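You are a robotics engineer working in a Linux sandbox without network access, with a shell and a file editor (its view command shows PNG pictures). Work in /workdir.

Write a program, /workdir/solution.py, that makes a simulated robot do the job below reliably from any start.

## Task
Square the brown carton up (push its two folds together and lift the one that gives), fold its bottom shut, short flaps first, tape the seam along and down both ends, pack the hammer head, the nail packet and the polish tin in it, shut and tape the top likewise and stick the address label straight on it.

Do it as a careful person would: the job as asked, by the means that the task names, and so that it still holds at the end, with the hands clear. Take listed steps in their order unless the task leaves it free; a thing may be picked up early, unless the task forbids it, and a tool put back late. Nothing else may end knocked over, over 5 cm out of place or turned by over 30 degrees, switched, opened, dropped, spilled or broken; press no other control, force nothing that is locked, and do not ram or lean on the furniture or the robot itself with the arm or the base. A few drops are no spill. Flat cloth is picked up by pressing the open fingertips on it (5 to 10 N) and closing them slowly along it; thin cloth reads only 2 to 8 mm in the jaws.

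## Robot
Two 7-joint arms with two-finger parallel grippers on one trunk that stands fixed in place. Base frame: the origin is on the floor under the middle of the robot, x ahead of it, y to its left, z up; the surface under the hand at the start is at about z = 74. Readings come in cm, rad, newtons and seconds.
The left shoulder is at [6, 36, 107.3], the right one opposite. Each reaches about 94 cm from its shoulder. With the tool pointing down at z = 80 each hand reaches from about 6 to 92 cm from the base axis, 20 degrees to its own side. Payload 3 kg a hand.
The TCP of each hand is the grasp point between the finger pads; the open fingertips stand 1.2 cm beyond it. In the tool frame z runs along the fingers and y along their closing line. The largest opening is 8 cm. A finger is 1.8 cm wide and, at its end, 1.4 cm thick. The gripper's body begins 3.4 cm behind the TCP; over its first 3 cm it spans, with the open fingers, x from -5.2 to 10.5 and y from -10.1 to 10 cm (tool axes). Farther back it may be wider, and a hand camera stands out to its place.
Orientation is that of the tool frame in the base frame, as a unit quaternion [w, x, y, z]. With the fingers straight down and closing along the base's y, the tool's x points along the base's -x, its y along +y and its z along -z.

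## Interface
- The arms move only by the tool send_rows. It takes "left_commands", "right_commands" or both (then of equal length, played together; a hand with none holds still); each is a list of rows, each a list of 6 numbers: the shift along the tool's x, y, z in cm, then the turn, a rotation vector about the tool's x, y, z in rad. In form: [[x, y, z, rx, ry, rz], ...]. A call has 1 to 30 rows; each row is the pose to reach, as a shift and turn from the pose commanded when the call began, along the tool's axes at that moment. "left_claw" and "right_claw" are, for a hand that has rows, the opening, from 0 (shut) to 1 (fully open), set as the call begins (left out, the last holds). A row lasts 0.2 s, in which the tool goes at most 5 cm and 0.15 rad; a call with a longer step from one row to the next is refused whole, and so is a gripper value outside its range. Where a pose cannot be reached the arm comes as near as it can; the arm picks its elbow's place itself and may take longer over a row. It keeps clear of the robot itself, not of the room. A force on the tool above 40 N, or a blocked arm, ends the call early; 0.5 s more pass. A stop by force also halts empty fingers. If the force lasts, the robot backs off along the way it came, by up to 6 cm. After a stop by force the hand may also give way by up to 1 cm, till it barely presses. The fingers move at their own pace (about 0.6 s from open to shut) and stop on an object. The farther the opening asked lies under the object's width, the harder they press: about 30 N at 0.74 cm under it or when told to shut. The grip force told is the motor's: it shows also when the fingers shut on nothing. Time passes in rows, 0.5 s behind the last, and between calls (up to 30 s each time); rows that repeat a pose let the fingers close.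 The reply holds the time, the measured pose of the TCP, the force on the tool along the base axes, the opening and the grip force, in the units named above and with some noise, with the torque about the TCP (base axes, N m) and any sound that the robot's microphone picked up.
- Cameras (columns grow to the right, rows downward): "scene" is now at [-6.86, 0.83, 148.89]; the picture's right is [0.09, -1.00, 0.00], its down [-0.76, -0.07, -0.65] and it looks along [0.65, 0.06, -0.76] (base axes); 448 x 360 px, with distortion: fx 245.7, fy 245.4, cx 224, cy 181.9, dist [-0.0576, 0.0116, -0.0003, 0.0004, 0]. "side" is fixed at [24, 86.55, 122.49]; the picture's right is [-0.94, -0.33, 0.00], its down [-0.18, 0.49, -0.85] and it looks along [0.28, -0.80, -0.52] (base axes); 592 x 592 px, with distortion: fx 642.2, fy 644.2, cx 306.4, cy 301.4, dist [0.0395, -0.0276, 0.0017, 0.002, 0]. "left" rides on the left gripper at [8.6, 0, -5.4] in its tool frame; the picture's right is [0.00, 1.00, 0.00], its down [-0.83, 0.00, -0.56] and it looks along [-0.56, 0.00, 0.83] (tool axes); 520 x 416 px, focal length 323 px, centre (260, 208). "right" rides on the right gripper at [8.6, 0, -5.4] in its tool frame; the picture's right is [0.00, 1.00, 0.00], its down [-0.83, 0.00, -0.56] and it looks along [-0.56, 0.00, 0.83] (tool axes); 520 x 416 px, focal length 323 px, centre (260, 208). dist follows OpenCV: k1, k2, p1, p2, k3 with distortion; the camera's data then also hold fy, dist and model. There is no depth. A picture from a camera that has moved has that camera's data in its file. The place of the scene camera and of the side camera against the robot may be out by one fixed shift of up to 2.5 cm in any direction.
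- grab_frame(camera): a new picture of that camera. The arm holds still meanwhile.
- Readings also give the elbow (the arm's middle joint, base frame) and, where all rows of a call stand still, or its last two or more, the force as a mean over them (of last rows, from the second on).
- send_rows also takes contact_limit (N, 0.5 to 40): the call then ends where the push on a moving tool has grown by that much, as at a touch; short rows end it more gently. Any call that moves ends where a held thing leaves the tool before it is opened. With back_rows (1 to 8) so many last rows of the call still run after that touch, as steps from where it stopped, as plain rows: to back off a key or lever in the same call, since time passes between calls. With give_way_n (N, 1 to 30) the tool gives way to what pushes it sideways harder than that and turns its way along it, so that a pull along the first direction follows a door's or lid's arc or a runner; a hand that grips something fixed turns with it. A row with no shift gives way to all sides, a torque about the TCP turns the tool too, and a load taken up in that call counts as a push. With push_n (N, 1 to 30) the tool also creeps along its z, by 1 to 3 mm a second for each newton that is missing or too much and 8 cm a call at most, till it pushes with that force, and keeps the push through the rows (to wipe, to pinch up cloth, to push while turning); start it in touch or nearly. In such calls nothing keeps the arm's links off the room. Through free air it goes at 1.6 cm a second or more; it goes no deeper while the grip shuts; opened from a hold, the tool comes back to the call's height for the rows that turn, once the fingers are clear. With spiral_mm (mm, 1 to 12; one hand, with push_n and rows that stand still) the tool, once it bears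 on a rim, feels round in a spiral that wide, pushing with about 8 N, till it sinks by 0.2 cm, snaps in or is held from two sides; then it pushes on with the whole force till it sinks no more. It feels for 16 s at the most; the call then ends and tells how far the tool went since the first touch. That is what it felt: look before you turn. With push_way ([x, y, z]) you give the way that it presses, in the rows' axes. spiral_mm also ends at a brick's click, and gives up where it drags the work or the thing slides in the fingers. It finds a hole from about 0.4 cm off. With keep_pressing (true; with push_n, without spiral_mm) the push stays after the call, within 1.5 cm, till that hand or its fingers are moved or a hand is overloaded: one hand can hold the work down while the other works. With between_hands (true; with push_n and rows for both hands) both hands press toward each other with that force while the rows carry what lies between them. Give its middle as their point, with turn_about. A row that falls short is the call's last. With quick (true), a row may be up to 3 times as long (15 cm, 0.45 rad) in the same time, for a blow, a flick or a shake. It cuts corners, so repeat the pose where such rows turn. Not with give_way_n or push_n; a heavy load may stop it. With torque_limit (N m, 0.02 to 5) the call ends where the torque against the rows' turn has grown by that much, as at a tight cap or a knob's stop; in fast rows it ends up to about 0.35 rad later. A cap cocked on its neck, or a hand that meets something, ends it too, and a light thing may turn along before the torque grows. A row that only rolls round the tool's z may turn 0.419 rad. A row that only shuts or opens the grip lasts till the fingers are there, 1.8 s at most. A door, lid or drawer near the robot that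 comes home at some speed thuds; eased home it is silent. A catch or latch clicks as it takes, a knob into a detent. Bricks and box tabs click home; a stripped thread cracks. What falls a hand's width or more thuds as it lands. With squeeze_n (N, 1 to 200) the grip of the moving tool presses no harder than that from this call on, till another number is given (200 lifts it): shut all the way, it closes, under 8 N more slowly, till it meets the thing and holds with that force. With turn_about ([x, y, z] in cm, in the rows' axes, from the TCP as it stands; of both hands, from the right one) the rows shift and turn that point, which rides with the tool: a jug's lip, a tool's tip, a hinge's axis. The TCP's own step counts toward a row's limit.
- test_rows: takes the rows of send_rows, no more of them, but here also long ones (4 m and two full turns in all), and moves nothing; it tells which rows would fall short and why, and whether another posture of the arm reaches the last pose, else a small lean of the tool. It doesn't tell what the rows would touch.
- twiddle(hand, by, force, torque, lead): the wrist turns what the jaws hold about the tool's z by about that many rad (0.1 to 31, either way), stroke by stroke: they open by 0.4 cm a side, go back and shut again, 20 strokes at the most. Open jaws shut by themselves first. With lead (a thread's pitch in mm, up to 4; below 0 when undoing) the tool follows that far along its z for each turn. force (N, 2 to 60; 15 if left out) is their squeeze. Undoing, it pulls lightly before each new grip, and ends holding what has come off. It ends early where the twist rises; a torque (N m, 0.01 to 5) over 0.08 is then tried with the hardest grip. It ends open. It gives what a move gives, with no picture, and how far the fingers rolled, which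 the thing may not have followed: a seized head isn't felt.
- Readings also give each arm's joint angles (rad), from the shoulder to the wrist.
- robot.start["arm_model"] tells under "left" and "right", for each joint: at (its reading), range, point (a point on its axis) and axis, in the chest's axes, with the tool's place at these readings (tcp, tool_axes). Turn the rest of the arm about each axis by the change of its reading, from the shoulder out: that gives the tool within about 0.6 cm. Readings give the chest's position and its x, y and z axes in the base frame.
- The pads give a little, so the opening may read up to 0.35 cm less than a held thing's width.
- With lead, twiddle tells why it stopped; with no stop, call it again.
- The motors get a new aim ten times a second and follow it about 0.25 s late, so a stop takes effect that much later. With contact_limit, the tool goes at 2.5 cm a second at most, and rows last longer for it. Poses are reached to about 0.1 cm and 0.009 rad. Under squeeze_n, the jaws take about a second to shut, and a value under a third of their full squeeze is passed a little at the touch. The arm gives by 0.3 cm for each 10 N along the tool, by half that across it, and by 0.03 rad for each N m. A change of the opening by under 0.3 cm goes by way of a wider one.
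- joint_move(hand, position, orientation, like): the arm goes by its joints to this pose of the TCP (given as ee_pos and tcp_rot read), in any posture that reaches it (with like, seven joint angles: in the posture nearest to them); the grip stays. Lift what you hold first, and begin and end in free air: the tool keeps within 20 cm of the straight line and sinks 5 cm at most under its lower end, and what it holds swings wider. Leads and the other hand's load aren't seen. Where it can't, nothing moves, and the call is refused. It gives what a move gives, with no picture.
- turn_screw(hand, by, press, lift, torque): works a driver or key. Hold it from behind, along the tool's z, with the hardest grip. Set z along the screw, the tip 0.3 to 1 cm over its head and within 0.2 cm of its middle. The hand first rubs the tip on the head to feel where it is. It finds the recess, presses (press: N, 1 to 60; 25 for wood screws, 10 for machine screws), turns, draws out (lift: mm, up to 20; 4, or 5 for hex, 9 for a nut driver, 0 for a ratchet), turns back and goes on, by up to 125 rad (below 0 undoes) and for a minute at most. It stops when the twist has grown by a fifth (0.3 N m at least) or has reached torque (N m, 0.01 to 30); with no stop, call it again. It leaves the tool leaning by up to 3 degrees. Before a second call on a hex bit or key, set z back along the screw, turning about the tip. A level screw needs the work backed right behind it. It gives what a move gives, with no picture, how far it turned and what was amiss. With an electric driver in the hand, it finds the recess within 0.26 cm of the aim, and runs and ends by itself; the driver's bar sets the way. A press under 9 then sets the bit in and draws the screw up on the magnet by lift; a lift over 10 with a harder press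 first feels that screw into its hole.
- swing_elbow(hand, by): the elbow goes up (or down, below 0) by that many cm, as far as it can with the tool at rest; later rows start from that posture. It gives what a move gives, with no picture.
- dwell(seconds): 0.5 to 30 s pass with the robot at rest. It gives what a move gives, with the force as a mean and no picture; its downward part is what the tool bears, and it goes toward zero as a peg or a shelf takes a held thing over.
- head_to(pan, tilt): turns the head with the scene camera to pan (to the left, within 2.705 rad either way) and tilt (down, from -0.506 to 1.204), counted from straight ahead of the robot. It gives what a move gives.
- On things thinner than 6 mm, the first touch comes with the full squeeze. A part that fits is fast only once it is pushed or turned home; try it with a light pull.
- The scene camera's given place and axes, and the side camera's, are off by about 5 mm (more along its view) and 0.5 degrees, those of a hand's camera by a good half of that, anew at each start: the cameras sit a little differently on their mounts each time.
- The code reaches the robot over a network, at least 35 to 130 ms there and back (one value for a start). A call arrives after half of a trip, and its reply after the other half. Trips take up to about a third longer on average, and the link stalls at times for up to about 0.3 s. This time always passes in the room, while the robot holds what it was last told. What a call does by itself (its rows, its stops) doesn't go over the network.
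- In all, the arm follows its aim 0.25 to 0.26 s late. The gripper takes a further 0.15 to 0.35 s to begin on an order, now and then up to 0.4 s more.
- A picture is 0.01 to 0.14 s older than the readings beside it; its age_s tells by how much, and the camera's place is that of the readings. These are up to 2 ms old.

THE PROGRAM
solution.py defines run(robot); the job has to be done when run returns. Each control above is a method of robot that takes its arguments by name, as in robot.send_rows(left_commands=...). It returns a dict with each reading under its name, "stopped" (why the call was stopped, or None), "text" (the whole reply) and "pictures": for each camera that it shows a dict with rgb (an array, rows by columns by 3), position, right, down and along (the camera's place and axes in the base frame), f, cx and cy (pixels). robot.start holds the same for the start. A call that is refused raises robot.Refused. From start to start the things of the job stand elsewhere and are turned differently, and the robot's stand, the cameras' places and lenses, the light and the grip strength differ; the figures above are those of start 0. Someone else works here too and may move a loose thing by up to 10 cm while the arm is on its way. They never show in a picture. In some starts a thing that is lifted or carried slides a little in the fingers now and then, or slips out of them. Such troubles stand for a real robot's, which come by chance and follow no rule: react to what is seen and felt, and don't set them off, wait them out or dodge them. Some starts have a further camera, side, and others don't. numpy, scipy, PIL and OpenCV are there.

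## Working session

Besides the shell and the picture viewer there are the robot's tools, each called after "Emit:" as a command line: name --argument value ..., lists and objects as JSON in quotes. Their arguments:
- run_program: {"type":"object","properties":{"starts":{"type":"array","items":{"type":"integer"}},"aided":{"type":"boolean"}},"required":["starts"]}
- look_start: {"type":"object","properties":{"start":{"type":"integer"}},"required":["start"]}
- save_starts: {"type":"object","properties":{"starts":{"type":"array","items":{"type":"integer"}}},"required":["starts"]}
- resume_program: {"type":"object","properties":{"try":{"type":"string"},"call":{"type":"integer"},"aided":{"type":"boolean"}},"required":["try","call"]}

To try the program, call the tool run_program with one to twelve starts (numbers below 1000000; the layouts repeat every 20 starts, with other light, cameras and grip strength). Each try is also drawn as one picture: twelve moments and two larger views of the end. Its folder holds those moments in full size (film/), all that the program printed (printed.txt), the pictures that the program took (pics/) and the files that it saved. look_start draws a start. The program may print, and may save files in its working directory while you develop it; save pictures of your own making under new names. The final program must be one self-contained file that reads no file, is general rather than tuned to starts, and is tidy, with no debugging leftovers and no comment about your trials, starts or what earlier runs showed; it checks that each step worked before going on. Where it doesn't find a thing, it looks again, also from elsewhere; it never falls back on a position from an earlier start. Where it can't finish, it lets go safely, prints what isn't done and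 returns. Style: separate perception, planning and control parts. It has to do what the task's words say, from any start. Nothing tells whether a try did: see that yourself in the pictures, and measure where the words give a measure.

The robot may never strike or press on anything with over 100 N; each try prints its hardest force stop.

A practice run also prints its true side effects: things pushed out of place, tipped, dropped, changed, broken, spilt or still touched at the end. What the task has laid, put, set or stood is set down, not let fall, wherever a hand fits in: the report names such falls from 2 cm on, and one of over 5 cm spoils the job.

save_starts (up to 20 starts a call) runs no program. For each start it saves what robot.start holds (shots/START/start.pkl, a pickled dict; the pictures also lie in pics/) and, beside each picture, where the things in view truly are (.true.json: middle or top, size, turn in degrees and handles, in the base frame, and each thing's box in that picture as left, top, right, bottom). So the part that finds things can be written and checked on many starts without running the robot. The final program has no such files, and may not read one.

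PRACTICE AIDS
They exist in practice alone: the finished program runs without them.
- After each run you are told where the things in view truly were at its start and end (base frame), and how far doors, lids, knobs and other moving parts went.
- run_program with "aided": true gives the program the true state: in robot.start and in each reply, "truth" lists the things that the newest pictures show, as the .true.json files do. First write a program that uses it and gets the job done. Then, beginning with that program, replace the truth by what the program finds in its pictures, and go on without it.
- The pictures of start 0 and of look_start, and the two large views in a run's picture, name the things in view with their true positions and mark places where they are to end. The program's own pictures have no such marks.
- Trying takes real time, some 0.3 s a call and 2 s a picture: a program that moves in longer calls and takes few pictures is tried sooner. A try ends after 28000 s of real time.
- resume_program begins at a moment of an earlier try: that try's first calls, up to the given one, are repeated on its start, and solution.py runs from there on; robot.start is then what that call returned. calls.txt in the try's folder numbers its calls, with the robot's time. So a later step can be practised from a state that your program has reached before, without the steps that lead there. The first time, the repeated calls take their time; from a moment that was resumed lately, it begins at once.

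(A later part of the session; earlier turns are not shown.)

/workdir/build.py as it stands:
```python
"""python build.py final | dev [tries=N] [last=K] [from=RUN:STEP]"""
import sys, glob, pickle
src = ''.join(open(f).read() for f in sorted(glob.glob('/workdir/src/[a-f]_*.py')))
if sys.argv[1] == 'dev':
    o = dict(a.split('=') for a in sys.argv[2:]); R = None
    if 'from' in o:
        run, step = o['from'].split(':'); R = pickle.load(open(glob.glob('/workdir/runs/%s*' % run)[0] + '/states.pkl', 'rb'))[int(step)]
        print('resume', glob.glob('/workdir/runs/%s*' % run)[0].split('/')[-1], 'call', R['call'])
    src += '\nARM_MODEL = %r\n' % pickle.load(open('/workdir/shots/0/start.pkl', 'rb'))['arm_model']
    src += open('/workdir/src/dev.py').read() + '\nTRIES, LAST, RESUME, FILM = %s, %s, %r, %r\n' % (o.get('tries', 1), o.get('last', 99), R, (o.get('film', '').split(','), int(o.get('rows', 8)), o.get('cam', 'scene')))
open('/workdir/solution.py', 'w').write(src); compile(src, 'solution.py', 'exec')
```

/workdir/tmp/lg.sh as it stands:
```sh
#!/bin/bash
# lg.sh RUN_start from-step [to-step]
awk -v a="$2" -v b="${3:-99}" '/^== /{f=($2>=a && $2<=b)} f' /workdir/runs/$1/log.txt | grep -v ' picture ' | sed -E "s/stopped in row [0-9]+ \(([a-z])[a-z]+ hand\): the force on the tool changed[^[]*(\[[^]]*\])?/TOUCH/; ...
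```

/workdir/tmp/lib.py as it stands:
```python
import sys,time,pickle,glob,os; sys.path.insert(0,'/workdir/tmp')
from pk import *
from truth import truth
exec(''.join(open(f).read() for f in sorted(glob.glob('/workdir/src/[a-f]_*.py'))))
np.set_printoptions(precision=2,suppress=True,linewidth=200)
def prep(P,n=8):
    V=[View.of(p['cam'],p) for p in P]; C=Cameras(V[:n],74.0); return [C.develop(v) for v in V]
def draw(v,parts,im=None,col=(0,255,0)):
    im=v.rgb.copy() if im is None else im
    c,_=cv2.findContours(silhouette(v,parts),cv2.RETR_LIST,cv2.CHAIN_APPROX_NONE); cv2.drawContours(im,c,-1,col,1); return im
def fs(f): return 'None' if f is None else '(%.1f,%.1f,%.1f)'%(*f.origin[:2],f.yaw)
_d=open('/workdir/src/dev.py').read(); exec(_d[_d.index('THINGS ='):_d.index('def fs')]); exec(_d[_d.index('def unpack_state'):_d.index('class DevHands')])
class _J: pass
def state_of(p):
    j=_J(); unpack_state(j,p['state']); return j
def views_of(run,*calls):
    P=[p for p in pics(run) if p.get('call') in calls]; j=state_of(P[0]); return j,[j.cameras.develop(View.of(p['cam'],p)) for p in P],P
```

```bash
cd /workdir && W=200 tmp/lg.sh 066_start80 6
```

```text
== 6 shut and tape the bottom site (53.0,13.0,2.5)
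85 s6 L[2.1 12.1 25.2] F[-0.3 -0.3 0.3] T0.02 w1.00 R[ 7.6 -12.5 25.1] F[-0. -0.2 0.1] T0.04 w0.94 
86 s6 L[2. 10.9 21.8] F[0.2 1.3 -0.2] T0.02 w1.00 R[ 7.5 -11. 21.8] F[-0.8 0.8 -0.1] T0.03 w0.94 
87 s6 c L[2. 3.3 19.3] F[0.2 -0.4 8. ] T0.07 w1.03 R[7.6 -3.6 19.5] F[4.1 0.4 6.7] T0.02 w0.85 
88 s6 L[2. 3.4 18.2] F[1. -4.8 9. ] T0.09 w1.03 R[7.4 -3.5 18.3] F[0.6 3.8 7. ] T0.09 w0.88 
89 s6 dwel L[2. 3.4 18.1] F[1.7 -4.3 7.1] T0.07 w1.01 R[7.4 -3.5 18.2] F[1. 4.2 5.3] T0.06 w0.91 
90 s6 p L[1.9 3.4 18.1] F[2.9 -3.6 7.1] T0.07 w1.00 R[7.4 -3.5 17.8] F[-0.3 2. 11.5] T0.06 w0.95 
91 s6 L[1.9 10.2 25. ] F[0.1 0.2 0. ] T0.03 w0.98 R[7.4 -3.7 17.8] F[-1.6 -0.1 12. ] T0.07 w0.95 
92 s6 L[-7.1 5.5 25.3] F[-0.4 -0.7 0.2] T0.02 w6.39 R[7.4 -3.7 17.8] F[-1.4 -0.9 11.7] T0.01 w0.95 
 near: hands 1.8 fixed 14.1
93 s6 L[-7. -0. 18.2] F[0.3 -2.4 6.6] T0.16 w6.31 R[7.4 -3.6 17.8] F[-0.5 1.9 11.6] T0.08 w0.95 
 near: hands 1.9 fixed 14.1
94 s6 p L[-6.9 -0.1 17.6] F[-3.5 -0.8 16.1] T0.18 w6.30 R[7.4 -3.6 17.8] F[0.1 1.1 12.5] T0.02 w0.95 
 near: hands 2.5 fixed 13.8
95 s6 L[-6.9 -0.1 17.6] F[-2.1 -0.1 17.6] T0.24 w6.30 R[10.5 -11.9 25. ] F[0.8 -0.1 0. ] T0.04 w0.96 
96 s6 L[-6.9 -0.1 17.6] F[-3.8 -1.2 17.5] T0.20 w6.30 R[ 7.9 -16. 32.7] F[0.5 -0.1 0.4] T0.04 w7.97 
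 carton (53.2,12.0,6.0) [90 90 90] true (52.8,12.3,3.6) bbf=90 btf=1 bw=93 fbf=90 ftf=-0 lbf=96 ltf=0 lw=87 rbf=95 rw=87
98 s6 L[-7. 1.3 17.7] F[-3.7 -1.3 16.4] T0.17 w6.30 R[-2.7 -30.9 19.1] F[-0.6 0.2 0.4] T0.04 w7.97 
 found tape gun (57.4,-16.6,10.3) [([57.4, -16.6], 10.0, 0)]
100 s6 L[-7. 1.3 17.7] F[-2.6 -2.1 15.9] T0.21 w6.31 R[-2.6 -30.8 6.8] F[-0.3 -0.1 0.2] T0.03 w4.58 
101 s6 c L[-7. 1.3 17.7] F[-3.6 -0.9 16.1] T0.21 w6.31 R[-2.7 -30.7 2. ] F[0.2 0.1 -0.1] T0.04 w4.58 
102 s6 L[-7. 1.3 17.7] F[-3.5 -0.2 15.4] T0.21 w6.31 R[-2.8 -30.7 2. ] F[0.2 -0.8 -0.1] T0.12 w2.22 
103 s6 L[-6.9 1.3 17.7] F[0.9 -0.3 14.7] T0.22 w6.34 R[-2.5 -30.7 24.8] F[-1.9 -1.1 1.5] T0.10 w0.00 stopped in row 8 (right hand): the held thing left the tool; the commanded pose is now the measured
 TROUBLE a move was stopped (stopped in row 8 (right hand): the held thing left the tool; the commanded pose is now the measured one) ['run_gun', 'take_gun', 'travel', 'move', 'move']
104 s6 L[-6.8 1.3 17.6] F[3.1 0.1 16.6] T0.16 w6.34 R[ 6.8 -15.7 32.5] F[-0.9 0.2 -0.2] T0.04 w7.93 
 carton (53.3,12.2,5.1) [90 90 90] true (53.0,12.3,3.6) bbf=90 btf=1 bw=93 fbf=90 ftf=-0 lbf=96 ltf=0 lw=87 rbf=95 rw=87
106 s6 L[-6.9 1. 17.6] F[3.7 -0.3 16.9] T0.14 w6.34 R[-2.2 -30.9 18.9] F[-0.6 -0.2 0.6] T0.01 w7.93 
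 found tape gun (57.5,-16.4,9.0) [([57.5, -16.4], 8.0, 0)]
108 s6 L[-6.9 1. 17.6] F[1.9 -0.1 15.2] T0.15 w6.35 R[-2.2 -30.8 7. ] F[0.4 0.1 0.6] T0.02 w4.62 
109 s6 c L[-6.9 1. 17.6] F[2.6 -0.2 16.8] T0.19 w6.35 R[-2.3 -31. 2.1] F[-1.1 -0. -0.4] T0.01 w4.62 
110 s6 L[-6.9 1. 17.6] F[2.7 -0. 16.4] T0.17 w6.35 R[-2.3 -31. 2.1] F[-0.4 0.6 0.1] T0.08 w2.22 
111 s6 L[-6.9 1. 17.6] F[2.9 -0.1 16.4] T0.16 w6.35 R[-2.3 -31.1 29.4] F[-0.4 0.4 -4.5] T0.25 w2.22 
112 s6 L[-6.9 1. 17.6] F[2.7 0.6 15.4] T0.14 w6.37 R[16.2 0.8 30.1] F[-0.3 -0.6 -4.4] T0.10 w2.22 
113 s6 c L[-7. 1. 17.6] F[2.4 0.6 16.9] T0.18 w6.37 R[14.4 0.6 30.1] F[1.3 -0.1 -4.1] T0.24 w2.22 TOUCH
114 s6 L[-7. 1. 17.6] F[0.8 1.3 17. ] T0.21 w6.37 R[13.8 0.7 30. ] F[4.1 0.2 -3.7] T0.58 w2.24 
115 s6 L[-7. 1. 17.6] F[0. 0. 17.5] T0.20 w6.37 R[13.7 0.7 30. ] F[4.6 0.2 -3.9] T0.63 w2.23 
116 s6 L[-7. 1. 17.6] F[-0.1 0.6 17.6] T0.21 w6.37 R[13.6 0.7 30. ] F[4.3 -0.6 -4.4] T0.64 w2.23 
117 s6 L[-7. 1. 17.6] F[-0.2 0.5 17.7] T0.16 w6.37 R[13.6 0.7 30. ] F[4.7 -0.3 -3.4] T0.67 w2.23 
118 s6 L[-7. 1. 17.6] F[-0.6 -0.1 18.3] T0.20 w6.37 R[13.6 0.7 31.2] F[4.5 -1.1 -4.4] T0.60 w2.26 ['rip']
119 s6 L[-7. 1. 17.6] F[0.1 -0. 16.9] T0.22 w6.37 R[13.6 0.8 31.3] F[4.8 0.3 -4.8] T0.67 w2.41 
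120 s6 L[-7. 1. 17.6] F[-1.2 0.6 17.3] T0.22 w6.37 R[13.6 0.8 32.6] F[4. -0.6 -4.5] T0.61 w2.41 
121 s6 L[-7.1 1. 17.6] F[-2.2 0.4 18. ] T0.19 w6.37 R[13.6 0.7 32.8] F[4.4 0.2 -3.7] T0.82 w2.58 
122 s6 L[-7.1 1. 17.6] F[-2.1 -0.2 18.2] T0.18 w6.37 R[13.6 0.7 34. ] F[4.3 -0.1 -5. ] T0.74 w2.59 ['rip']
123 s6 L[-6.9 1. 17.7] F[1.6 -0.6 17.4] T0.17 w6.37 R[13.5 0.8 34.2] F[1.5 -0. -4.4] T0.14 w2.29 
124 s6 L[-6.9 1. 17.7] F[1.8 0.1 16.4] T0.17 w6.37 R[11.7 0.9 36.8] F[-0.3 0.2 -4.1] T0.11 w2.21 
125 s6 L[-6.9 1. 17.7] F[2.1 0.4 17.1] T0.14 w6.37 R[11.2 0.9 36.5] F[0.5 0.2 -4.2] T0.12 w2.21 
126 s6 p L[-6.9 1. 17.7] F[1.4 0.4 17.5] T0.15 w6.37 R[11.2 0.9 36.5] F[0.1 0.2 3.6] T0.16 w2.21 ['rip']
127 s6 p L[-6.9 1. 17.6] F[2. 0.1 16.3] T0.14 w6.37 R[9.3 0.8 36.5] F[1.1 0. 3.2] T0.08 w2.21 ['rip']
 near: hands 1.6 fixed 20.5
128 s6 p L[-6.9 1. 17.6] F[1.7 -1. 16.9] T0.15 w6.37 R[6.8 0.9 36.5] F[0.7 -0.3 2.7] T0.12 w2.21 ['rip']
 near: hands 1.3 fixed 10.3
129 s6 L[-0. 6.2 17.8] F[-0.1 -0.6 0.4] T0.04 w6.40 
130 s6 p L[0. 6.2 17.8] F[-3.8 0.1 17.2] T0.31 w6.44 R[6.8 0.9 36.5] F[0.3 0.3 3.8] T0.15 w2.21 
131 s6 p L[0. 6.2 17.8] F[-2.6 -0.1 16.1] T0.29 w6.44 R[-6.3 0.9 36.2] F[2.7 -0.6 4.1] T0.27 w2.21 ['rip, rip, rip, rip, rip']
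132 s6 p L[0. 6.2 17.8] F[-2.2 0.9 17.1] T0.25 w6.43 R[-20.1 0.9 32.6] F[0.5 -0.9 1.4] T0.58 w2.21 ['rip, rip, rip']
133 s6 p L[0. 6.2 17.8] F[-3.3 0.5 17. ] T0.27 w6.43 R[-21.1 0.9 32.2] F[-0.7 0.3 3.4] T0.57 w2.23 ['rip']
134 s6 L[0. 6.2 17.8] F[-2.5 -0.1 17.7] T0.30 w6.40 R[-28.9 0.9 25. ] F[1.1 -0.5 -4.5] T0.31 w2.21 
135 s6 L[0. 6.2 17.8] F[-2.6 -0.1 16.4] T0.27 w6.40 R[-28.9 0.8 25.1] F[-0.1 0.4 -2.4] T0.28 w2.21 
136 s6 c L[0. 6.2 17.8] F[-2.4 -0.9 16.7] T0.28 w6.40 R[-27.7 0.9 25. ] F[0.2 -0.1 -3.7] T0.30 w2.22 TOUCH
137 s6 L[0. 6.2 17.8] F[-1.9 0.1 16.9] T0.30 w6.40 R[-27.5 0.7 25. ] F[-3.5 1.5 -3.4] T0.63 w2.22 ['rip']
138 s6 L[0. 6.2 17.8] F[-2.2 -1. 17.5] T0.28 w6.40 R[-27.4 0.7 25.1] F[-4.2 -0. -3.5] T0.72 w2.23 
139 s6 L[0.1 6.2 17.8] F[-1.3 -0.5 16. ] T0.31 w6.40 R[-27.4 0.7 25.1] F[-3.9 0.1 -4. ] T0.71 w2.23 
140 s6 L[0.1 6.2 17.8] F[-1.7 -0.2 16.7] T0.30 w6.40 R[-27.3 0.7 25.1] F[-4.4 -0.5 -3.3] T0.73 w2.22 
141 s6 L[0.1 6.2 17.8] F[-1.2 0. 17.3] T0.30 w6.40 R[-27.2 0.7 25.7] F[-2.9 -0.6 -4.5] T0.63 w2.29 
142 s6 L[0.1 6.2 17.7] F[-1.3 0. 15.8] T0.31 w6.40 R[-27.2 0.7 25.8] F[-3.9 0.2 -3.5] T0.71 w2.29 ['rip']
143 s6 L[0.1 6.2 17.7] F[-1.2 -0.4 16.9] T0.30 w6.40 R[-27.2 0.7 25.8] F[-4.4 -0.6 -3.4] T0.68 w2.29 
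144 s6 L[0.1 6.2 17.7] F[-1.2 -0.5 16.6] T0.26 w6.44 R[-27.2 0.7 25.8] F[-4.9 0.1 -3.8] T0.69 w2.29 
145 s6 L[0.1 6.2 17.7] F[-1.4 -0.9 17.3] T0.28 w6.44 R[-27.2 0.7 25.8] F[-3.6 -0.5 -4. ] T0.74 w2.29 
146 s6 L[0.1 6.2 17.7] F[-1. -1. 16.] T0.28 w6.44 R[-27.1 0.7 25.8] F[-3.9 -0.7 -2.9] T0.71 w2.29 
147 s6 L[0.1 6.2 17.7] F[-0.8 -0.3 17.3] T0.26 w6.44 R[-27. 0.7 24.1] F[-3.6 0.4 -3.7] T0.70 w2.29 ['rip']
148 s6 L[0.1 6.2 17.7] F[-0.2 -0.1 16.7] T0.30 w6.44 R[-27. 0.7 24.1] F[-4.3 -0.2 -3.3] T0.72 w2.29 
149 s6 L[0.1 6.2 17.7] F[-0.5 -0.4 16.3] T0.27 w6.44 R[-27. 0.7 22.5] F[-4.1 0.3 -3.8] T0.73 w2.30 ['rip']
150 s6 L[0.1 6.2 17.7] F[0.2 -0.3 16.5] T0.28 w6.44 R[-24.1 0.7 26.5] F[-0.2 0.8 -3.6] T0.25 w2.35 
151 s6 L[0.1 6.2 17.7] F[-0.8 -0.1 16.7] T0.26 w6.44 R[-22. 0.7 28.6] F[-0.2 0.1 -3.6] T0.24 w2.35 
152 s6 L[0.1 6.2 17.7] F[-1.4 -0.3 17.3] T0.27 w6.44 R[-20.6 0.8 29.3] F[0.2 0.2 -3.9] T0.26 w2.35 
153 s6 L[0.1 6.2 17.7] F[-0.4 -0.4 16.2] T0.26 w6.44 R[-19.8 0.7 29.6] F[-2.2 -0. -5.3] T0.49 w2.35 ['snap']
154 s6 L[0.1 6.2 17.7] F[-1.1 -0.2 16.8] T0.31 w6.43 R[0.8 -3.4 39. ] F[0.9 0.1 -4.2] T0.16 w2.27 
155 s6 L[0.1 6.3 17.7] F[-0.5 -0.1 15.9] T0.25 w6.43 R[-2.3 -31. 4.2] F[0.3 -0.7 -3.9] T0.29 w2.21 
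156 s6 c L[0.1 6.3 17.7] F[-1.3 0.1 18.2] T0.30 w6.43 R[-2.2 -31. 2. ] F[-0.6 -0. -2.4] T0.26 w2.20 TOUCH
157 s6 L[0.1 6.2 17.7] F[-1.4 0. 17.8] T0.26 w6.43 R[-2.3 -31. 2. ] F[0.6 -1.1 -0.4] T0.02 w3.22 
158 s6 L[0.1 6.2 17.7] F[-1.1 -0.7 17.6] T0.28 w6.43 R[-2.1 -31. 16. ] F[-0.7 0.3 0.1] T0.04 w3.22 
159 s6 L[0.1 6.2 17.7] F[-1.9 -0.9 17.8] T0.29 w6.43 R[-2.3 -31.1 19.1] F[-0.1 0.6 -0.2] T0.02 w7.99 
 found tape gun (58.2,-16.3,10.9) [([58.2, -16.3], 11.0, 0)]
161 s6 L[-0. 8.3 21. ] F[-0.2 -0.1 -0.5] T0.04 w6.39 
162 s6 L[-4.6 16.7 32.8] F[-0.8 0.8 0.1] T0.04 w8.00 R[ 6.9 -15.8 32.9] F[0.1 -0.2 -0.4] T0.02 w7.99 
 carton (53.3,12.7,6.3) [90 90 90] true (53.0,12.7,4.0) bbf=90 btf=2 bw=93 fbf=90 ftf=0 lbf=96 ltf=0 lw=87 rbf=95 rtf=0 rw=87
165 s6 L[17.1 10.8 28. ] F[0. -0.9 -0.3] T0.04 w8.00 R[-16.3 -9.7 30.4] F[-1.2 0.9 0.4] T0.02 w7.99 
 NOTE tape left 1.0 0.87
 NOTE tape right 1.0 1.0
```

View /workdir/runs/066_start80/film.png

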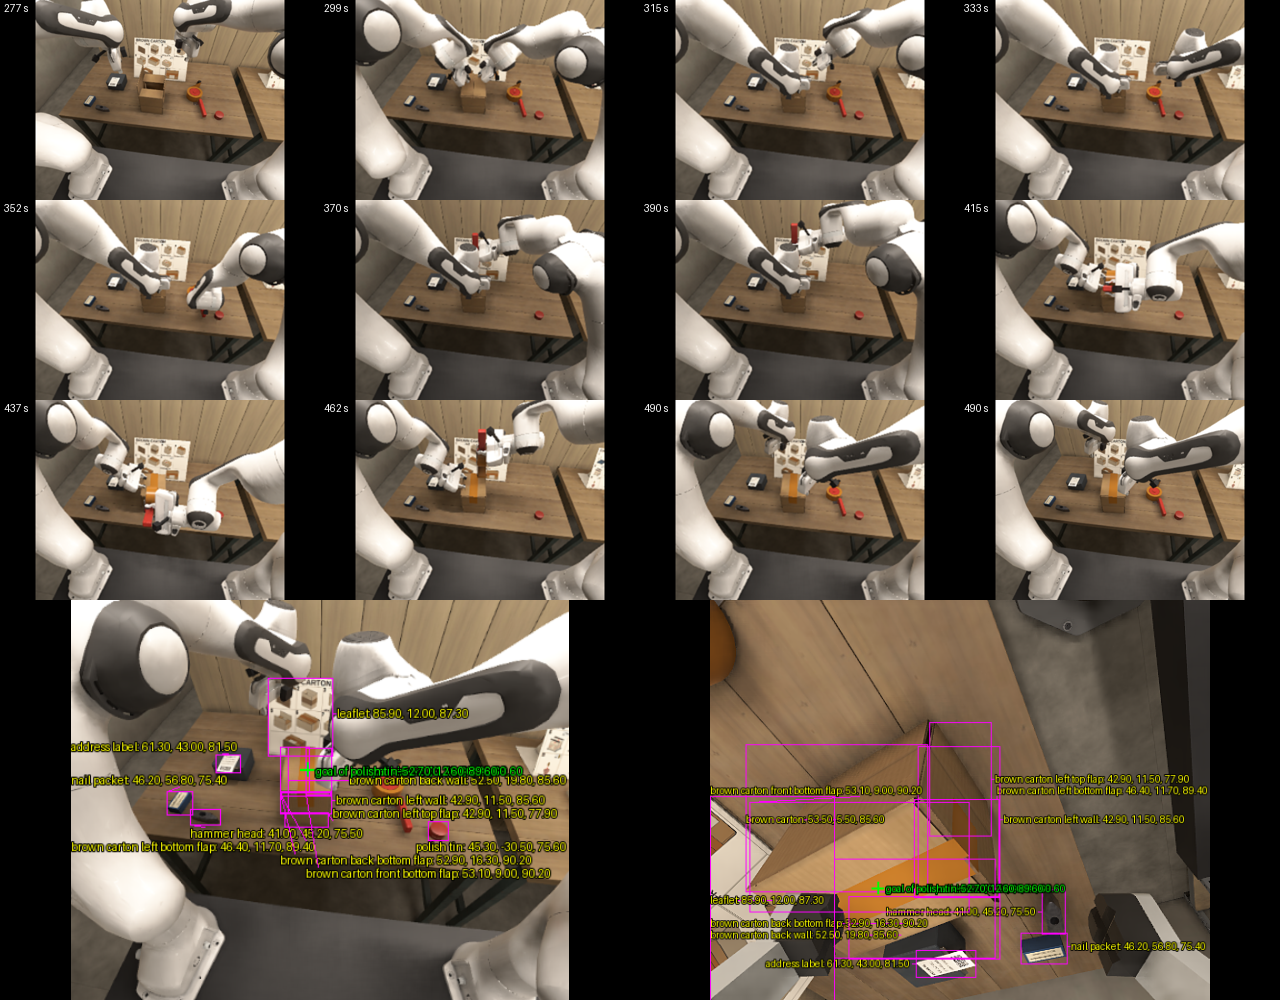

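```bash
cd /workdir && grep -l "left the tool" runs/0[5-6]*/log.txt runs/06*/printed.txt 2>/dev/null; grep -h -B2 "left the tool" runs/05[4-9]*/log.txt runs/06*/log.txt | grep -v TROUBLE | cut -c1-210; ls runs | tail -12; cat runs/066_start80/calls.txt | sed -n 98,112p | cut -c1-200
```

```text
runs/050_start5/log.txt
runs/055_start30/log.txt
runs/060_start80/log.txt
runs/060_start90/log.txt
runs/064_start80/log.txt
runs/066_start80/log.txt
runs/060_start80/printed.txt
runs/060_start90/printed.txt
runs/064_start80/printed.txt
runs/066_start80/printed.txt
111 s6 send c  L[-7.  1.6 17.7] F[-2.3 -0.1 17.4] T0.20 w6.44 R[ 7.7 -36.6  2.8] F[0.3 -0.6 0. ] T0.04 w4.79  
112 s6 send   L[-7.  1.6 17.7] F[-1.7 -0. 18. ] T0.20 w6.44 R[ 7.7 -36.6  2.8] F[-2.4 0.5 5.7] T0.41 w2.20  
113 s6 send   L[-7.  1.6 17.7] F[1.2 -0. 14.4] T0.19 w6.44 R[ 7.4 -36.5 25.7] F[-0.2 0.6 2. ] T0.06 w0.00 stopped in row 8 (right hand): the held thing left the tool; the commanded pose is now the measured one 
--
152 s6 send   L[0.2 6.1 17.7] F[0.3 -0.7 19. ] T0.31 w6.45 R[-20.7  0.  28.6] F[-6.6 -0.4 -1.9] T0.95 w2.22  ['heard: snap']
153 s6 send   L[0.2 6.1 17.7] F[1.8 -0.9 15.1] T0.22 w6.42 R[1.1 -4.1 38. ] F[0.6 0.2 -3.9] T0.19 w2.21  
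154 s6 send   L[0.1 6.2 17.7] F[1.3 -1. 15.3] T0.29 w6.42 R[ 7.5 -36.7  4.9] F[0.3 -0.  0.7] T0.05 w0.01 stopped in row 22 (right hand): the held thing left the tool; the commanded pose is now the measured one 
--
122 s6 send   L[-0.1 6.2 17.7] F[-3.4 1.2 16.7] T0.32 w6.36 R[-6.4 0. 41.8] F[0.9 -0.5 -4.2] T0.25 w2.19  
123 s6 send   L[0.  6.2 17.7] F[-3.1 2.4 16.2] T0.10 w6.36 R[-2.8 -23.  26.4] F[-0.3 -0.4 0.2] T0.04 w0.00 stopped in row 12 (right hand): the held thing left the tool; the commanded pose is now the measured on
--
118 s6 send   L[-7.3 1.5 17.6] F[-4.5 -0.9 18. ] T0.21 w6.34 R[ 7.7 -36.7  2.9] F[-0.6 0.3 0.7] T0.22 w2.16  
119 s6 send   L[-7.3 1.5 17.6] F[-3.2 -0.4 17. ] T0.24 w6.34 R[ 0.5 -36.2 29.4] F[0.3 -0.3 -3.6] T0.30 w2.16  
120 s6 send   L[-7.3 1.5 17.6] F[-2.9 -0.5 16.5] T0.23 w6.34 R[ 6.8 -27.1 32.6] F[-0.7 0.1 -0.9] T0.07 w0.00 stopped in row 9 (right hand): the held thing left the tool; the commanded pose is now the measured o
--
165 s6 send c  L[0.  4. 17.7] F[-0.4 0.3 16.8] T0.16 w6.38 R[ 6.1 -32.8  3. ] F[-0.4 0.4 0.4] T0.04 w4.56  
166 s6 send   L[0.  4. 17.7] F[0.1 0.5 17.5] T0.14 w6.38 R[ 6.1 -32.7  3.1] F[0.3 0.3 3.4] T0.16 w2.18  
167 s6 send   L[0.1 4. 17.7] F[0.2 -0.2 16.5] T0.16 w6.38 R[ 5.2 -33.1 29.3] F[0.7 0.1 0.1] T0.01 w0.01 stopped in row 11 (right hand): the held thing left the tool; the commanded pose is now the measured one [
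--
101 s6 send c  L[-7.  1.3 17.7] F[-3.6 -0.9 16.1] T0.21 w6.31 R[-2.7 -30.7  2. ] F[0.2 0.1 -0.1] T0.04 w4.58  
102 s6 send   L[-7.  1.3 17.7] F[-3.5 -0.2 15.4] T0.21 w6.31 R[-2.8 -30.7  2. ] F[0.2 -0.8 -0.1] T0.12 w2.22  
103 s6 send   L[-6.9 1.3 17.7] F[0.9 -0.3 14.7] T0.22 w6.34 R[-2.5 -30.7 24.8] F[-1.9 -1.1 1.5] T0.10 w0.00 stopped in row 8 (right hand): the held thing left the tool; the commanded pose is now the measured on
060_start93
060_start95
060_start96
060_start99
061_start81
062_start28
062_start80
062_start95
063_start80
064_start80
065_start80
066_start80
98 323.8 s send_rows
99 323.9 s grab_frame
100 326.1 s send_rows
101 328.8 s send_rows
102 330.8 s send_rows
103 332.9 s send_rows
104 337.3 s send_rows
105 337.4 s grab_frame
106 343.7 s send_rows
107 343.8 s grab_frame
108 346.1 s send_rows
109 349.6 s send_rows
110 351.6 s send_rows
111 354.8 s send_rows
112 361.0 s send_rows
```

```bash
cd /workdir && for r in 050_start5 055_start30 060_start80 060_start90 064_start80; do echo $r; grep -n "left the tool" runs/$r/log.txt | grep -v TROUBLE | cut -c1-260; done; for r in 060_start80 062_start80 063_start80 064_start80 065_start80; do echo == $r; grep -E "w2\.[12]" runs/$r/log.txt | head -3 | cut -c1-200; done
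```

```text
050_start5
118:92 s6 send   L[-7.1 1. 17.6] F[-1.6 -0.1 18.7] T0.15 w6.35 R[ 0.6 -31.  28.8] F[-0.3 0.3 -0.1] T0.04 w0.00 stopped in row 8 (right hand): the held thing left the tool; the commanded pose is now the measured one ['stopped in row 8 (right hand): the held thi
055_start30
145:113 s6 send   L[-7.  1.6 17.7] F[1.2 -0. 14.4] T0.19 w6.44 R[ 7.4 -36.5 25.7] F[-0.2 0.6 2. ] T0.06 w0.00 stopped in row 8 (right hand): the held thing left the tool; the commanded pose is now the measured one ['stopped in row 8 (right hand): the held thin
192:154 s6 send   L[0.1 6.2 17.7] F[1.3 -1. 15.3] T0.29 w6.42 R[ 7.5 -36.7  4.9] F[0.3 -0.  0.7] T0.05 w0.01 stopped in row 22 (right hand): the held thing left the tool; the commanded pose is now the measured one ['heard: thud', 'stopped in row 22 (right hand
060_start80
156:123 s6 send   L[0.  6.2 17.7] F[-3.1 2.4 16.2] T0.10 w6.36 R[-2.8 -23.  26.4] F[-0.3 -0.4 0.2] T0.04 w0.00 stopped in row 12 (right hand): the held thing left the tool; the commanded pose is now the measured one ['heard: thud', 'stopped in row 12 (right ha
060_start90
152:120 s6 send   L[-7.3 1.5 17.6] F[-2.9 -0.5 16.5] T0.23 w6.34 R[ 6.8 -27.1 32.6] F[-0.7 0.1 -0.9] T0.07 w0.00 stopped in row 9 (right hand): the held thing left the tool; the commanded pose is now the measured one ['heard: thud', 'stopped in row 9 (right ha
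064_start80
98:167 s6 send   L[0.1 4. 17.7] F[0.2 -0.2 16.5] T0.16 w6.38 R[ 5.2 -33.1 29.3] F[0.7 0.1 0.1] T0.01 w0.01 stopped in row 11 (right hand): the held thing left the tool; the commanded pose is now the measured one ['stopped in row 11 (right hand): the held thing
== 060_start80
102 s6 send   L[-7.  1. 17.6] F[-4.6 -0.8 19.1] T0.29 w6.35 R[-1.9 -31.  2.8] F[1.2 -0.5 0. ] T0.25 w2.22  
103 s6 send   L[-7.  1. 17.6] F[-4.8 -0.6 17.7] T0.29 w6.35 R[-1.8 -31.1 29.3] F[-0.2 0.1 -3.6] T0.27 w2.22  
104 s6 send   L[-6.9 1. 17.6] F[-3.5 1.3 16.4] T0.24 w6.35 R[17. -0. 29.5] F[-0.6 0.3 -4.4] T0.13 w2.22  
== 062_start80
== 063_start80
== 064_start80
102 s6 send   L[-7.  0.9 17.6] F[-3.5 -0.4 15.2] T0.22 w6.33 R[-2. -31.1  2.8] F[0.1 -0.7 -0.2] T0.07 w2.18  
103 s6 send   L[-7.  0.9 17.6] F[-4.5 -0.7 17.9] T0.24 w6.33 R[-1.9 -31.1 29.3] F[-0.7 0.2 -4.3] T0.29 w2.18  
104 s6 send   L[-7.  0.8 17.6] F[-1.7 1.1 18. ] T0.19 w6.33 R[16.1 0.1 30.2] F[-0.7 -0.8 -4. ] T0.11 w2.18  
== 065_start80grep: runs/062_start80/log.txt: No such file or directory
grep: runs/063_start80/log.txt: No such file or directory
grep: runs/065_start80/log.txt: No such file or directory
```

```bash
cd /workdir && cat tmp/g4.py; ls -d runs/060_* runs/057_* runs/055_* | tr '\n' ' '; (time python tmp/g4.py 060 95 96 99 84) 2>&1 | tail -40
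```

```text
exec(open('/workdir/tmp/lib.py').read())
# regression of surveys and of close looks, label presence
import re
for s in map(int,sys.argv[2:]):
    run='%s_start%d'%(sys.argv[1],s); P=pics(run); V=prep(P[:8]); t0=time.time()
    table=find_table(V,74); places={}; o=''
    T={}
    for p in P[:8]: T.update(p.get('truth',{}))
    for th in (LEAFLET, FEEDER, GUN, FLAT, TIN, PACKET, HAMMER):
        known=[q for t,F in places.items() for q in F.place(t.bulk)]; a=(V,74,known,on_table(table))
        f=find_feeder(*a) if th is FEEDER else find_flat(*a) if th is FLAT else find_thing(th,*a)
        if f: places[th]=f
        old=state_of(P[8]).places[th]
        o+=' %s %s'%(th.name.split()[-1][:4],'NONE' if not f else '%.1f/%.0f'%(f.gap(old),wrap(f.yaw-old.yaw,th.period)))
    print(s,o,'%.0fs'%(time.time()-t0)); o=''
    log=open(glob.glob('/workdir/runs/'+run)[0]+'/log.txt').read().split('\n')
    for a,b in zip(log,log[1:]):
        m=re.match(r'   found (tape gun|hammer head|nail packet|polish tin) .*\[\(\[(.*), (.*)\], (.*), ',b)
        if m and ' picture ' in a and ' s0 ' not in a:
            j,W,Q=views_of(run,int(a.split()[0])); th=THINGS[m[1]]; tr=Frame(vec(float(m[2]),float(m[3]),74),float(m[4]))
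            known=[q for t,F in j.places.items() if t is not th for q in F.place(t.bulk)]+(j.carton.bulk if j.carton else [])
            f=find_thing(th,W,74,known,within(j.places[th],14)&on_table(j.table)); o+=' %s %s'%(m[1].split()[-1][:3],'NONE' if not f else '%.1f/%.0f'%(f.gap(tr),wrap(f.yaw-tr.yaw,min(th.period,360 if th is GUN else 180))))
    print('   ',o)
    L=[p for p in P if p.get('stage')=='s14']
    if len(L)>3:
        j,W,Q=views_of(run,L[2]['call']); print('    label',coloured_area(W,'white',j.carton.frame.moved(LABEL_PLACE+3*EX),2,3),coloured_area(W,'white',j.carton.frame.moved(LABEL_PLACE+3*EX-6*EY),2,3))
runs/055_start23 runs/055_start25 runs/055_start30 runs/055_start31 runs/055_start32 runs/055_start33 runs/055_start34 runs/055_start35 runs/055_start36 runs/055_start37 runs/055_start38 runs/055_start39 runs/057_start30 runs/057_start32 runs/057_start38 runs/057_start40 runs/057_start41 runs/057_start44 runs/057_start47 runs/057_start48 runs/057_start51 runs/057_start52 runs/057_start53 runs/057_start55 runs/060_start80 runs/060_start81 runs/060_start84 runs/060_start86 runs/060_start87 runs/060_start90 runs/060_start91 runs/060_start92 runs/060_start93 runs/060_start95 runs/060_start96 runs/060_start99 Traceback (most recent call last):
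  File "/workdir/tmp/g4.py", line 13, in <module>
    old=state_of(P[8]).places[th]
        ~~~~~~~~^^^^^^
  File "<string>", line 15, in state_of
  File "<string>", line 3, in unpack_state
TypeError: 'NoneType' object is not subscriptable

real	0m3.865s
user	0m3.889s
sys	0m0.391s
```

```bash
cd /workdir && sed -i 's/V=prep(P\[:8\])/N=sum(p.get("stage") in (None,"s0") for p in P); V=prep(P[:N],N)/; s/for p in P\[:8\]/for p in P[:N]/; s/state_of(P\[8\])/state_of(P[N])/' tmp/g4.py && (python tmp/g4.py 060 95 96 99 84 80 81 > tmp/o1.txt 2>&1 & python tmp/g4.py 060 86 87 90 91 92 93 > tmp/o2.txt 2>&1; wait; cat tmp/o1.txt tmp/o2.txt)
```

```text
95  leaf 0.0/-0 feed 0.0/-0 gun 0.0/-0 cart 0.0/-0 tin 0.1/0 pack 0.0/-0 head 0.0/0 9s
     hea 0.1/0 hea 0.1/-1 pac 0.0/1 pac 0.0/-1 gun 0.0/0 gun 0.0/-0 gun 0.0/-0 gun 0.0/-0 gun 0.0/0 gun 0.0/-0 gun 0.0/-0 gun 0.0/-0 hea 0.2/0 hea 0.2/-0 gun 0.1/0 gun 0.1/0 hea 0.6/1 pac 0.0/-0 tin 0.2/-0 gun 0.1/0 gun 0.1/1
    label 21.25 0.0
96  leaf 0.0/0 feed 0.0/-0 gun 0.1/-0 cart 0.0/-0 tin 0.1/0 pack 0.0/0 head 0.2/0 9s
     gun 0.1/0 gun 0.1/1 hea 0.5/0 pac 0.1/1 tin 0.3/0 gun 0.1/1 gun 0.4/2
    label 21.0 0.0
99  leaf 0.0/0 feed 0.0/-0 gun 0.1/-0 cart 0.0/0 tin 0.1/-0 pack 0.0/0 head 0.0/1 11s
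     tin 0.0/0 tin 0.0/-0 hea 0.1/1 hea 0.0/1 hea 0.1/-1 hea 0.1/1 hea 0.1/0 hea 0.1/-1 hea 0.1/2 hea 0.1/2 gun 0.0/0 gun 0.0/0 gun 0.0/-0 gun 0.1/0 gun 0.1/-0 gun 0.0/-0 gun 0.0/-0 gun 0.0/-0 gun 0.0/0 gun 0.0/0 gun 0.0/0 gun 0.0/-0
84  leaf 0.0/0 feed 0.0/0 gun 0.2/-0 cart 0.0/0 tin 0.1/-0 pack 0.0/0 head 0.0/0 10s
     pac 0.0/0 pac 0.1/0 gun 0.0/0 gun 0.0/0 gun 0.0/-0 gun 0.0/-0 gun 0.0/-0 gun 0.0/0 gun 0.0/-0 gun 0.0/0 gun 0.0/-0 gun 0.0/0 gun 0.1/-0 gun 0.0/-0
80  leaf 0.1/0 feed 0.0/-0 gun 0.1/-0 cart 0.0/0 tin 0.0/0 pack 0.1/1 head 0.0/-0 10s
     pac 0.0/1 pac 0.0/0 gun 0.0/0 gun 13.6/7 gun 0.0/0 gun 0.0/0 gun 0.1/0 gun 0.0/0
81  leaf 0.0/0 feed 0.0/0 gun 0.1/-0 cart 0.0/-0 tin 0.1/0 pack 0.0/0 head 0.0/-0 10s
     gun 0.2/0 gun 0.1/1 gun 0.2/0 gun 0.3/1 gun 0.1/-0
86  leaf 0.0/0 feed 0.0/0 gun 0.1/-0 cart 0.1/0 tin 0.1/-0 pack 0.0/-0 head 0.0/-0 9s
     hea 0.1/0 hea 0.2/0
87  leaf 0.0/0 feed 0.0/0 gun 0.2/-0 cart 0.0/-0 tin 0.0/-0 pack 0.0/0 head 0.0/-0 9s
     pac 0.1/0 pac 0.1/0 gun 0.0/0 gun 0.0/0 gun 0.0/0 gun 0.0/0 gun 0.0/0 gun 0.1/0 gun 0.0/0 gun 0.0/0 gun 0.0/0 gun 0.1/0 gun 0.1/-0 gun 0.0/0
90  leaf 0.0/0 feed 0.0/1 gun 0.2/0 cart 0.0/0 tin 0.0/0 pack 0.0/-0 head 0.0/-0 10s
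     pac 0.1/1 pac 0.0/0 hea 0.0/0 hea 0.1/2 hea 0.1/-0 hea 0.1/1 gun 0.2/0 gun NONE gun 3.1/-2 gun NONE gun NONE gun 2.9/-4 gun NONE gun NONE gun 3.1/-3 gun NONE gun NONE gun 3.1/-2 gun NONE
91  leaf 0.1/0 feed 0.0/0 gun 0.1/-1 cart 0.1/0 tin 0.0/0 pack 0.0/-0 head 0.0/-1 9s
     pac 0.0/1 pac 0.0/0 gun 0.0/0 gun 0.1/0 gun 0.0/-0 gun 0.1/0 gun 0.1/0 gun 0.1/-0 gun 0.1/-0 gun 0.1/-0 gun 0.0/-0 gun 0.0/-0 gun 0.1/-0 gun 0.1/-0
92  leaf 0.0/0 feed 0.0/0 gun 0.1/-0 cart 0.0/0 tin 0.0/0 pack 0.0/0 head 0.0/0 10s
     pac 0.1/0 pac 0.1/0 tin 0.0/0 tin 0.0/-0 gun 0.1/-0 gun 0.1/0 gun 0.1/-0 gun 0.1/0 gun 0.1/-0 gun 0.1/0 gun 0.1/-0 gun 0.1/-0 gun 0.0/-0 gun 0.1/-0 gun 0.1/-0 gun 0.0/0
93  leaf 0.1/0 feed 0.0/0 gun 0.0/-0 cart 0.0/-0 tin 0.1/-0 pack 0.0/0 head 0.0/1 9s
     pac 0.0/0 pac 0.0/0 gun 0.0/-0 gun 0.0/0 gun 0.0/-0 gun 0.0/0 gun 0.0/-0 gun 0.0/0 gun 0.0/0 gun 0.0/-0 gun 0.1/-0 gun 0.0/0 gun 0.0/0 gun 0.0/0
```

```bash
cd /workdir && mkdir -p bak/src_067 && cp src/* bak/src_067/ && python build.py dev tries=4
```

```text
(no output)
```

Emit:
run_program --starts '[112,113,107,119,115,111,104,110,101,102,109,114]' --aided true

```text
start 112: the program ran to its end; ended at 883 s after 287 calls; force stops 0; side effects: none; picture: runs/067_start112/film.png
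truly, at the start (base frame, cm): hammer head middle [29.8, 37.6, 75.5], turned -22.0 degrees; brown carton inside top [34.5, 9.4, 81.3], turned -68.0 degrees; nail packet middle [40.5, 38.9, 75.4], turned -82.0 degrees; polish tin middle [42.2, -39.0, 75.6], turned -160.0 degrees; address label middle [47.5, 32.0, 81.5], turned -87.0 degrees; label feeder middle [51.3, 32.2, 77.7], turned -87.0 degrees; brown carton back wall middle [43.4, -2.1, 75.1], turned to 178.0 degrees (shut 90.0, open 0.0); brown carton back bottom flap middle [35.8, -5.1, 75.1], turned to 0.0 degrees (shut 90.0, open 0.0); brown carton right wall middle [44.5, -4.9, 74.4], turned to 2.0 degrees (shut 90.0, open 0.0); brown carton right bottom flap middle [37.3, -7.8, 74.4], turned to -0.0 degrees (shut 90.0, open 0.0); brown carton back top flap middle [50.9, 1.0, 75.1], turned to 0.0 degrees (shut 90.0, open 0.0); red tape gun middle [47.4, -21.6, 76.9], turned 10.0 degrees; brown carton front bottom flap middle [30.6, 7.9, 74.2], turned to 0.0 degrees (shut 90.0, open 0.0); brown carton left wall middle [37.0, 13.7, 74.8], turned to 2.0 degrees (shut 90.0, open 0.0); brown carton left bottom flap middle [29.8, 10.8, 74.8], turned to 0.0 degrees (shut 90.0, open 0.0); brown carton front top flap middle [45.7, 13.9, 74.2], turned to 0.0 degrees (shut 90.0, open 0.0)
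truly, at the end (base frame, cm): brown carton middle [47.6, 1.4, 85.6], turned 14.0 degrees; hammer head middle [29.8, 37.6, 75.5], turned -22.0 degrees; brown carton inside top [45.9, 8.3, 89.6], turned 14.0 degrees; nail packet middle [41.9, 43.6, 75.4], turned -82.0 degrees; polish tin middle [40.5, -45.7, 75.6], turned -160.0 degrees; address label middle [47.5, 32.0, 81.5], turned -87.0 degrees; brown carton right bottom flap middle [52.6, 10.1, 89.4], turned to 96.4 degrees (shut 90.0, open 0.0); brown carton left bottom flap middle [39.7, 6.7, 89.5], turned to 94.9 degrees (shut 90.0, open 0.0); brown carton right wall middle [56.0, 10.9, 85.6], turned to 87.5 degrees (shut 90.0, open 0.0); brown carton left wall middle [36.2, 6.0, 85.6], turned to 87.5 degrees (shut 90.0, open 0.0); brown carton back bottom flap middle [45.6, 12.0, 90.2], turned to 90.5 degrees (shut 90.0, open 0.0); brown carton front bottom flap middle [46.7, 4.8, 90.2], turned to 90.3 degrees (shut 90.0, open 0.0); brown carton back wall middle [44.7, 15.5, 85.6], turned to 92.5 degrees (shut 90.0, open 0.0); brown carton right top flap middle [56.0, 10.8, 77.9], turned to 0.0 degrees (shut 90.0, open 0.0); label feeder middle [51.3, 32.2, 77.7], turned -87.0 degrees; brown carton left top flap middle [36.2, 6.0, 77.9], turned to 0.0 degrees (shut 90.0, open 0.0)
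truly, parts that move: brown carton back wall turns from 90 (shut) to 0 (open) degrees: 178 at the start, 45 to 178 on the way, 92.5 at the end; brown carton back bottom flap turns from 90 (shut) to 0 (open) degrees: 0 at the start, -0.1 to 90.5 on the way, 90.5 at the end; brown carton right wall turns from 90 (shut) to 0 (open) degrees: 2 at the start, 2 to 135 on the way, 87.5 at the end; brown carton right bottom flap turns from 90 (shut) to 0 (open) degrees: -0 at the start, -0 to 159.4 on the way, 96.4 at the end; brown carton back top flap turns from 90 (shut) to 0 (open) degrees: 0 at the start, -0.3 to 1.8 on the way, 1.7 at the end; brown carton front bottom flap turns from 90 (shut) to 0 (open) degrees: 0 at the start, 0 to 90.5 on the way, 90.3 at the end; brown carton left wall turns from 90 (shut) to 0 (open) degrees: 2 at the start, 2 to 135 on the way, 87.5 at the end; brown carton left bottom flap turns from 90 (shut) to 0 (open) degrees: 0 at the start, 0 to 157 on the way, 94.9 at the end
tape left 0.9 0.27
call 160 Trying to shut and tape the bottom: the tape does not run along the seam and down both ends.
tape left 0.85 0.33
call 223 Trying to shut and tape the bottom: the tape does not run along the seam and down both ends.
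tape left 0.85 0.47
call 287 Trying to shut and tape the bottom: the tape does not run along the seam and down both ends.

start 113: the program ran to its end; ended at 926 s after 312 calls; force stops 0; side effects: none; picture: runs/067_start113/film.png
truly, at the start (base frame, cm): brown carton middle [43.8, 7.4, 74.2], turned -115.0 degrees; hammer head middle [30.0, 27.4, 75.5], turned 92.0 degrees; brown carton inside top [40.2, 9.0, 81.3], turned -115.0 degrees; nail packet middle [33.5, 43.0, 75.4], turned -155.0 degrees; polish tin middle [26.4, -21.0, 75.6], turned -164.0 degrees; address label middle [46.4, 30.7, 81.5], turned -84.0 degrees; leaflet middle [77.1, -5.7, 87.3], turned -93.0 degrees; label feeder middle [50.2, 31.2, 77.7], turned -84.0 degrees; brown carton left top flap middle [52.0, 6.8, 74.8], turned to 0.0 degrees (shut 90.0, open 0.0); brown carton front top flap middle [51.1, 3.9, 74.2], turned to 0.0 degrees (shut 90.0, open 0.0); brown carton back top flap middle [45.3, -8.7, 75.1], turned to 0.0 degrees (shut 90.0, open 0.0); brown carton left wall middle [45.0, 10.1, 74.8], turned to 2.0 degrees (shut 90.0, open 0.0); brown carton back wall middle [37.9, -5.3, 75.1], turned to 178.0 degrees (shut 90.0, open 0.0); red tape gun middle [47.4, -26.6, 76.9], turned 10.0 degrees; brown carton left bottom flap middle [38.0, 13.4, 74.8], turned to 0.0 degrees (shut 90.0, open 0.0); brown carton front bottom flap middle [36.4, 10.8, 74.2], turned to 0.0 degrees (shut 90.0, open 0.0)
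truly, at the end (base frame, cm): brown carton middle [45.7, 1.7, 85.6], turned 17.0 degrees; hammer head middle [30.0, 27.4, 75.5], turned 92.0 degrees; brown carton inside top [43.6, 8.5, 89.6], turned 17.0 degrees; nail packet middle [30.1, 36.9, 75.4], turned -155.0 degrees; polish tin middle [26.4, -21.0, 75.6], turned -164.0 degrees; address label middle [46.4, 30.7, 81.5], turned -84.0 degrees; brown carton right bottom flap middle [50.2, 10.7, 89.5], turned to 95.5 degrees (shut 90.0, open 0.0); brown carton left bottom flap middle [37.6, 6.5, 89.5], turned to 94.9 degrees (shut 90.0, open 0.0); brown carton right wall middle [53.7, 11.6, 85.6], turned to 87.3 degrees (shut 90.0, open 0.0); brown carton left wall middle [34.2, 5.7, 85.6], turned to 87.3 degrees (shut 90.0, open 0.0); brown carton back bottom flap middle [43.2, 12.2, 90.2], turned to 90.5 degrees (shut 90.0, open 0.0); brown carton front bottom flap middle [44.7, 5.1, 90.2], turned to 90.3 degrees (shut 90.0, open 0.0); brown carton back wall middle [42.1, 15.6, 85.6], turned to 92.7 degrees (shut 90.0, open 0.0); label feeder middle [50.2, 31.2, 77.7], turned -84.0 degrees; brown carton right top flap middle [53.7, 11.6, 77.9], turned to 0.0 degrees (shut 90.0, open 0.0); brown carton left top flap middle [34.2, 5.7, 77.9], turned to 0.0 degrees (shut 90.0, open 0.0)
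truly, parts that move: brown carton left top flap turns from 90 (shut) to 0 (open) degrees: 0 at the start, 0 to 0 on the way, 0 at the end; brown carton front top flap turns from 90 (shut) to 0 (open) degrees: 0 at the start, -1.4 to 2.2 on the way, 0.6 at the end; brown carton back top flap turns from 90 (shut) to 0 (open) degrees: 0 at the start, -0.9 to 1.7 on the way, 1.2 at the end; brown carton left wall turns from 90 (shut) to 0 (open) degrees: 2 at the start, 2 to 135 on the way, 87.3 at the end; brown carton back wall turns from 90 (shut) to 0 (open) degrees: 178 at the start, 45 to 178 on the way, 92.7 at the end; brown carton left bottom flap turns from 90 (shut) to 0 (open) degrees: 0 at the start, 0 to 157.1 on the way, 94.9 at the end; brown carton front bottom flap turns from 90 (shut) to 0 (open) degrees: 0 at the start, 0 to 90.5 on the way, 90.3 at the end; brown carton right bottom flap turns from 90 (shut) to 0 (open) degrees: -0 at the start, -0 to 157.8 on the way, 95.5 at the end
tape left 0.85 1.0
call 152 Trying to shut and tape the bottom: the tape does not run along the seam and down both ends.
call 195 Trying to run the tape gun over the seam: an arm fell short.
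tape left 0.8 1.0
call 248 Trying to shut and tape the bottom: the tape does not run along the seam and down both ends.
tape left 0.8 1.0
call 312 shut and tape the bottom the tape does not run along the seam and down both ends

start 107: the program ran to its end; ended at 444 s after 133 calls; force stops 0; side effects: order carton back bottom is still touched; order carton front bottom is still touched; picture: runs/067_start107/film.png
truly, at the start (base frame, cm): brown carton middle [44.4, 1.1, 74.2], turned -115.0 degrees; hammer head middle [45.6, 39.6, 75.5], turned 4.0 degrees; brown carton inside top [40.8, 2.8, 81.3], turned -115.0 degrees; nail packet middle [41.4, 25.5, 75.4], turned -142.0 degrees; polish tin middle [39.0, -41.7, 75.6], turned 47.0 degrees; address label middle [57.1, 26.5, 81.5], turned -110.0 degrees; red tape gun middle [52.4, -26.6, 76.9], turned 10.0 degrees; brown carton back top flap middle [45.8, -15.0, 75.1], turned to 0.0 degrees (shut 90.0, open 0.0); label feeder middle [60.6, 25.2, 77.7], turned -110.0 degrees; brown carton front top flap middle [51.8, -2.3, 74.2], turned to 0.0 degrees (shut 90.0, open 0.0); brown carton left top flap middle [52.7, 0.6, 74.8], turned to 0.0 degrees (shut 90.0, open 0.0); brown carton back wall middle [38.5, -11.6, 75.1], turned to 178.0 degrees (shut 90.0, open 0.0); brown carton left wall middle [45.7, 3.8, 74.8], turned to 2.0 degrees (shut 90.0, open 0.0); brown carton back bottom flap middle [31.1, -8.1, 75.1], turned to 0.0 degrees (shut 90.0, open 0.0); brown carton right bottom flap middle [30.2, -11.0, 74.4], turned to -0.0 degrees (shut 90.0, open 0.0); leaflet middle [81.4, 9.6, 87.3], turned -89.0 degrees
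truly, at the end (base frame, cm): brown carton middle [50.4, -3.3, 85.6], turned 6.0 degrees; hammer head middle [45.6, 39.6, 75.5], turned 4.0 degrees; brown carton inside top [49.6, 3.8, 89.6], turned 6.0 degrees; nail packet middle [42.2, 28.1, 75.4], turned -142.0 degrees; polish tin middle [39.0, -41.7, 75.6], turned 47.0 degrees; address label middle [57.1, 26.5, 81.5], turned -110.0 degrees; brown carton left bottom flap middle [43.4, 3.0, 89.5], turned to 94.7 degrees (shut 90.0, open 0.0); brown carton left wall middle [39.8, 2.8, 85.6], turned to 87.2 degrees (shut 90.0, open 0.0); brown carton back bottom flap middle [49.9, 7.5, 90.2], turned to 90.5 degrees (shut 90.0, open 0.0); brown carton front bottom flap middle [50.0, 0.2, 90.2], turned to 90.4 degrees (shut 90.0, open 0.0); brown carton back wall middle [49.5, 11.0, 85.6], turned to 92.8 degrees (shut 90.0, open 0.0); brown carton right bottom flap middle [56.5, 4.7, 89.4], turned to 96.5 degrees (shut 90.0, open 0.0); brown carton left top flap middle [39.8, 2.8, 77.9], turned to 0.0 degrees (shut 90.0, open 0.0); brown carton back top flap middle [49.5, 11.0, 77.5], turned to 0.6 degrees (shut 90.0, open 0.0); brown carton front top flap middle [50.4, -3.3, 77.5], turned to 0.4 degrees (shut 90.0, open 0.0); brown carton right wall middle [60.1, 4.9, 85.6], turned to 87.2 degrees (shut 90.0, open 0.0)
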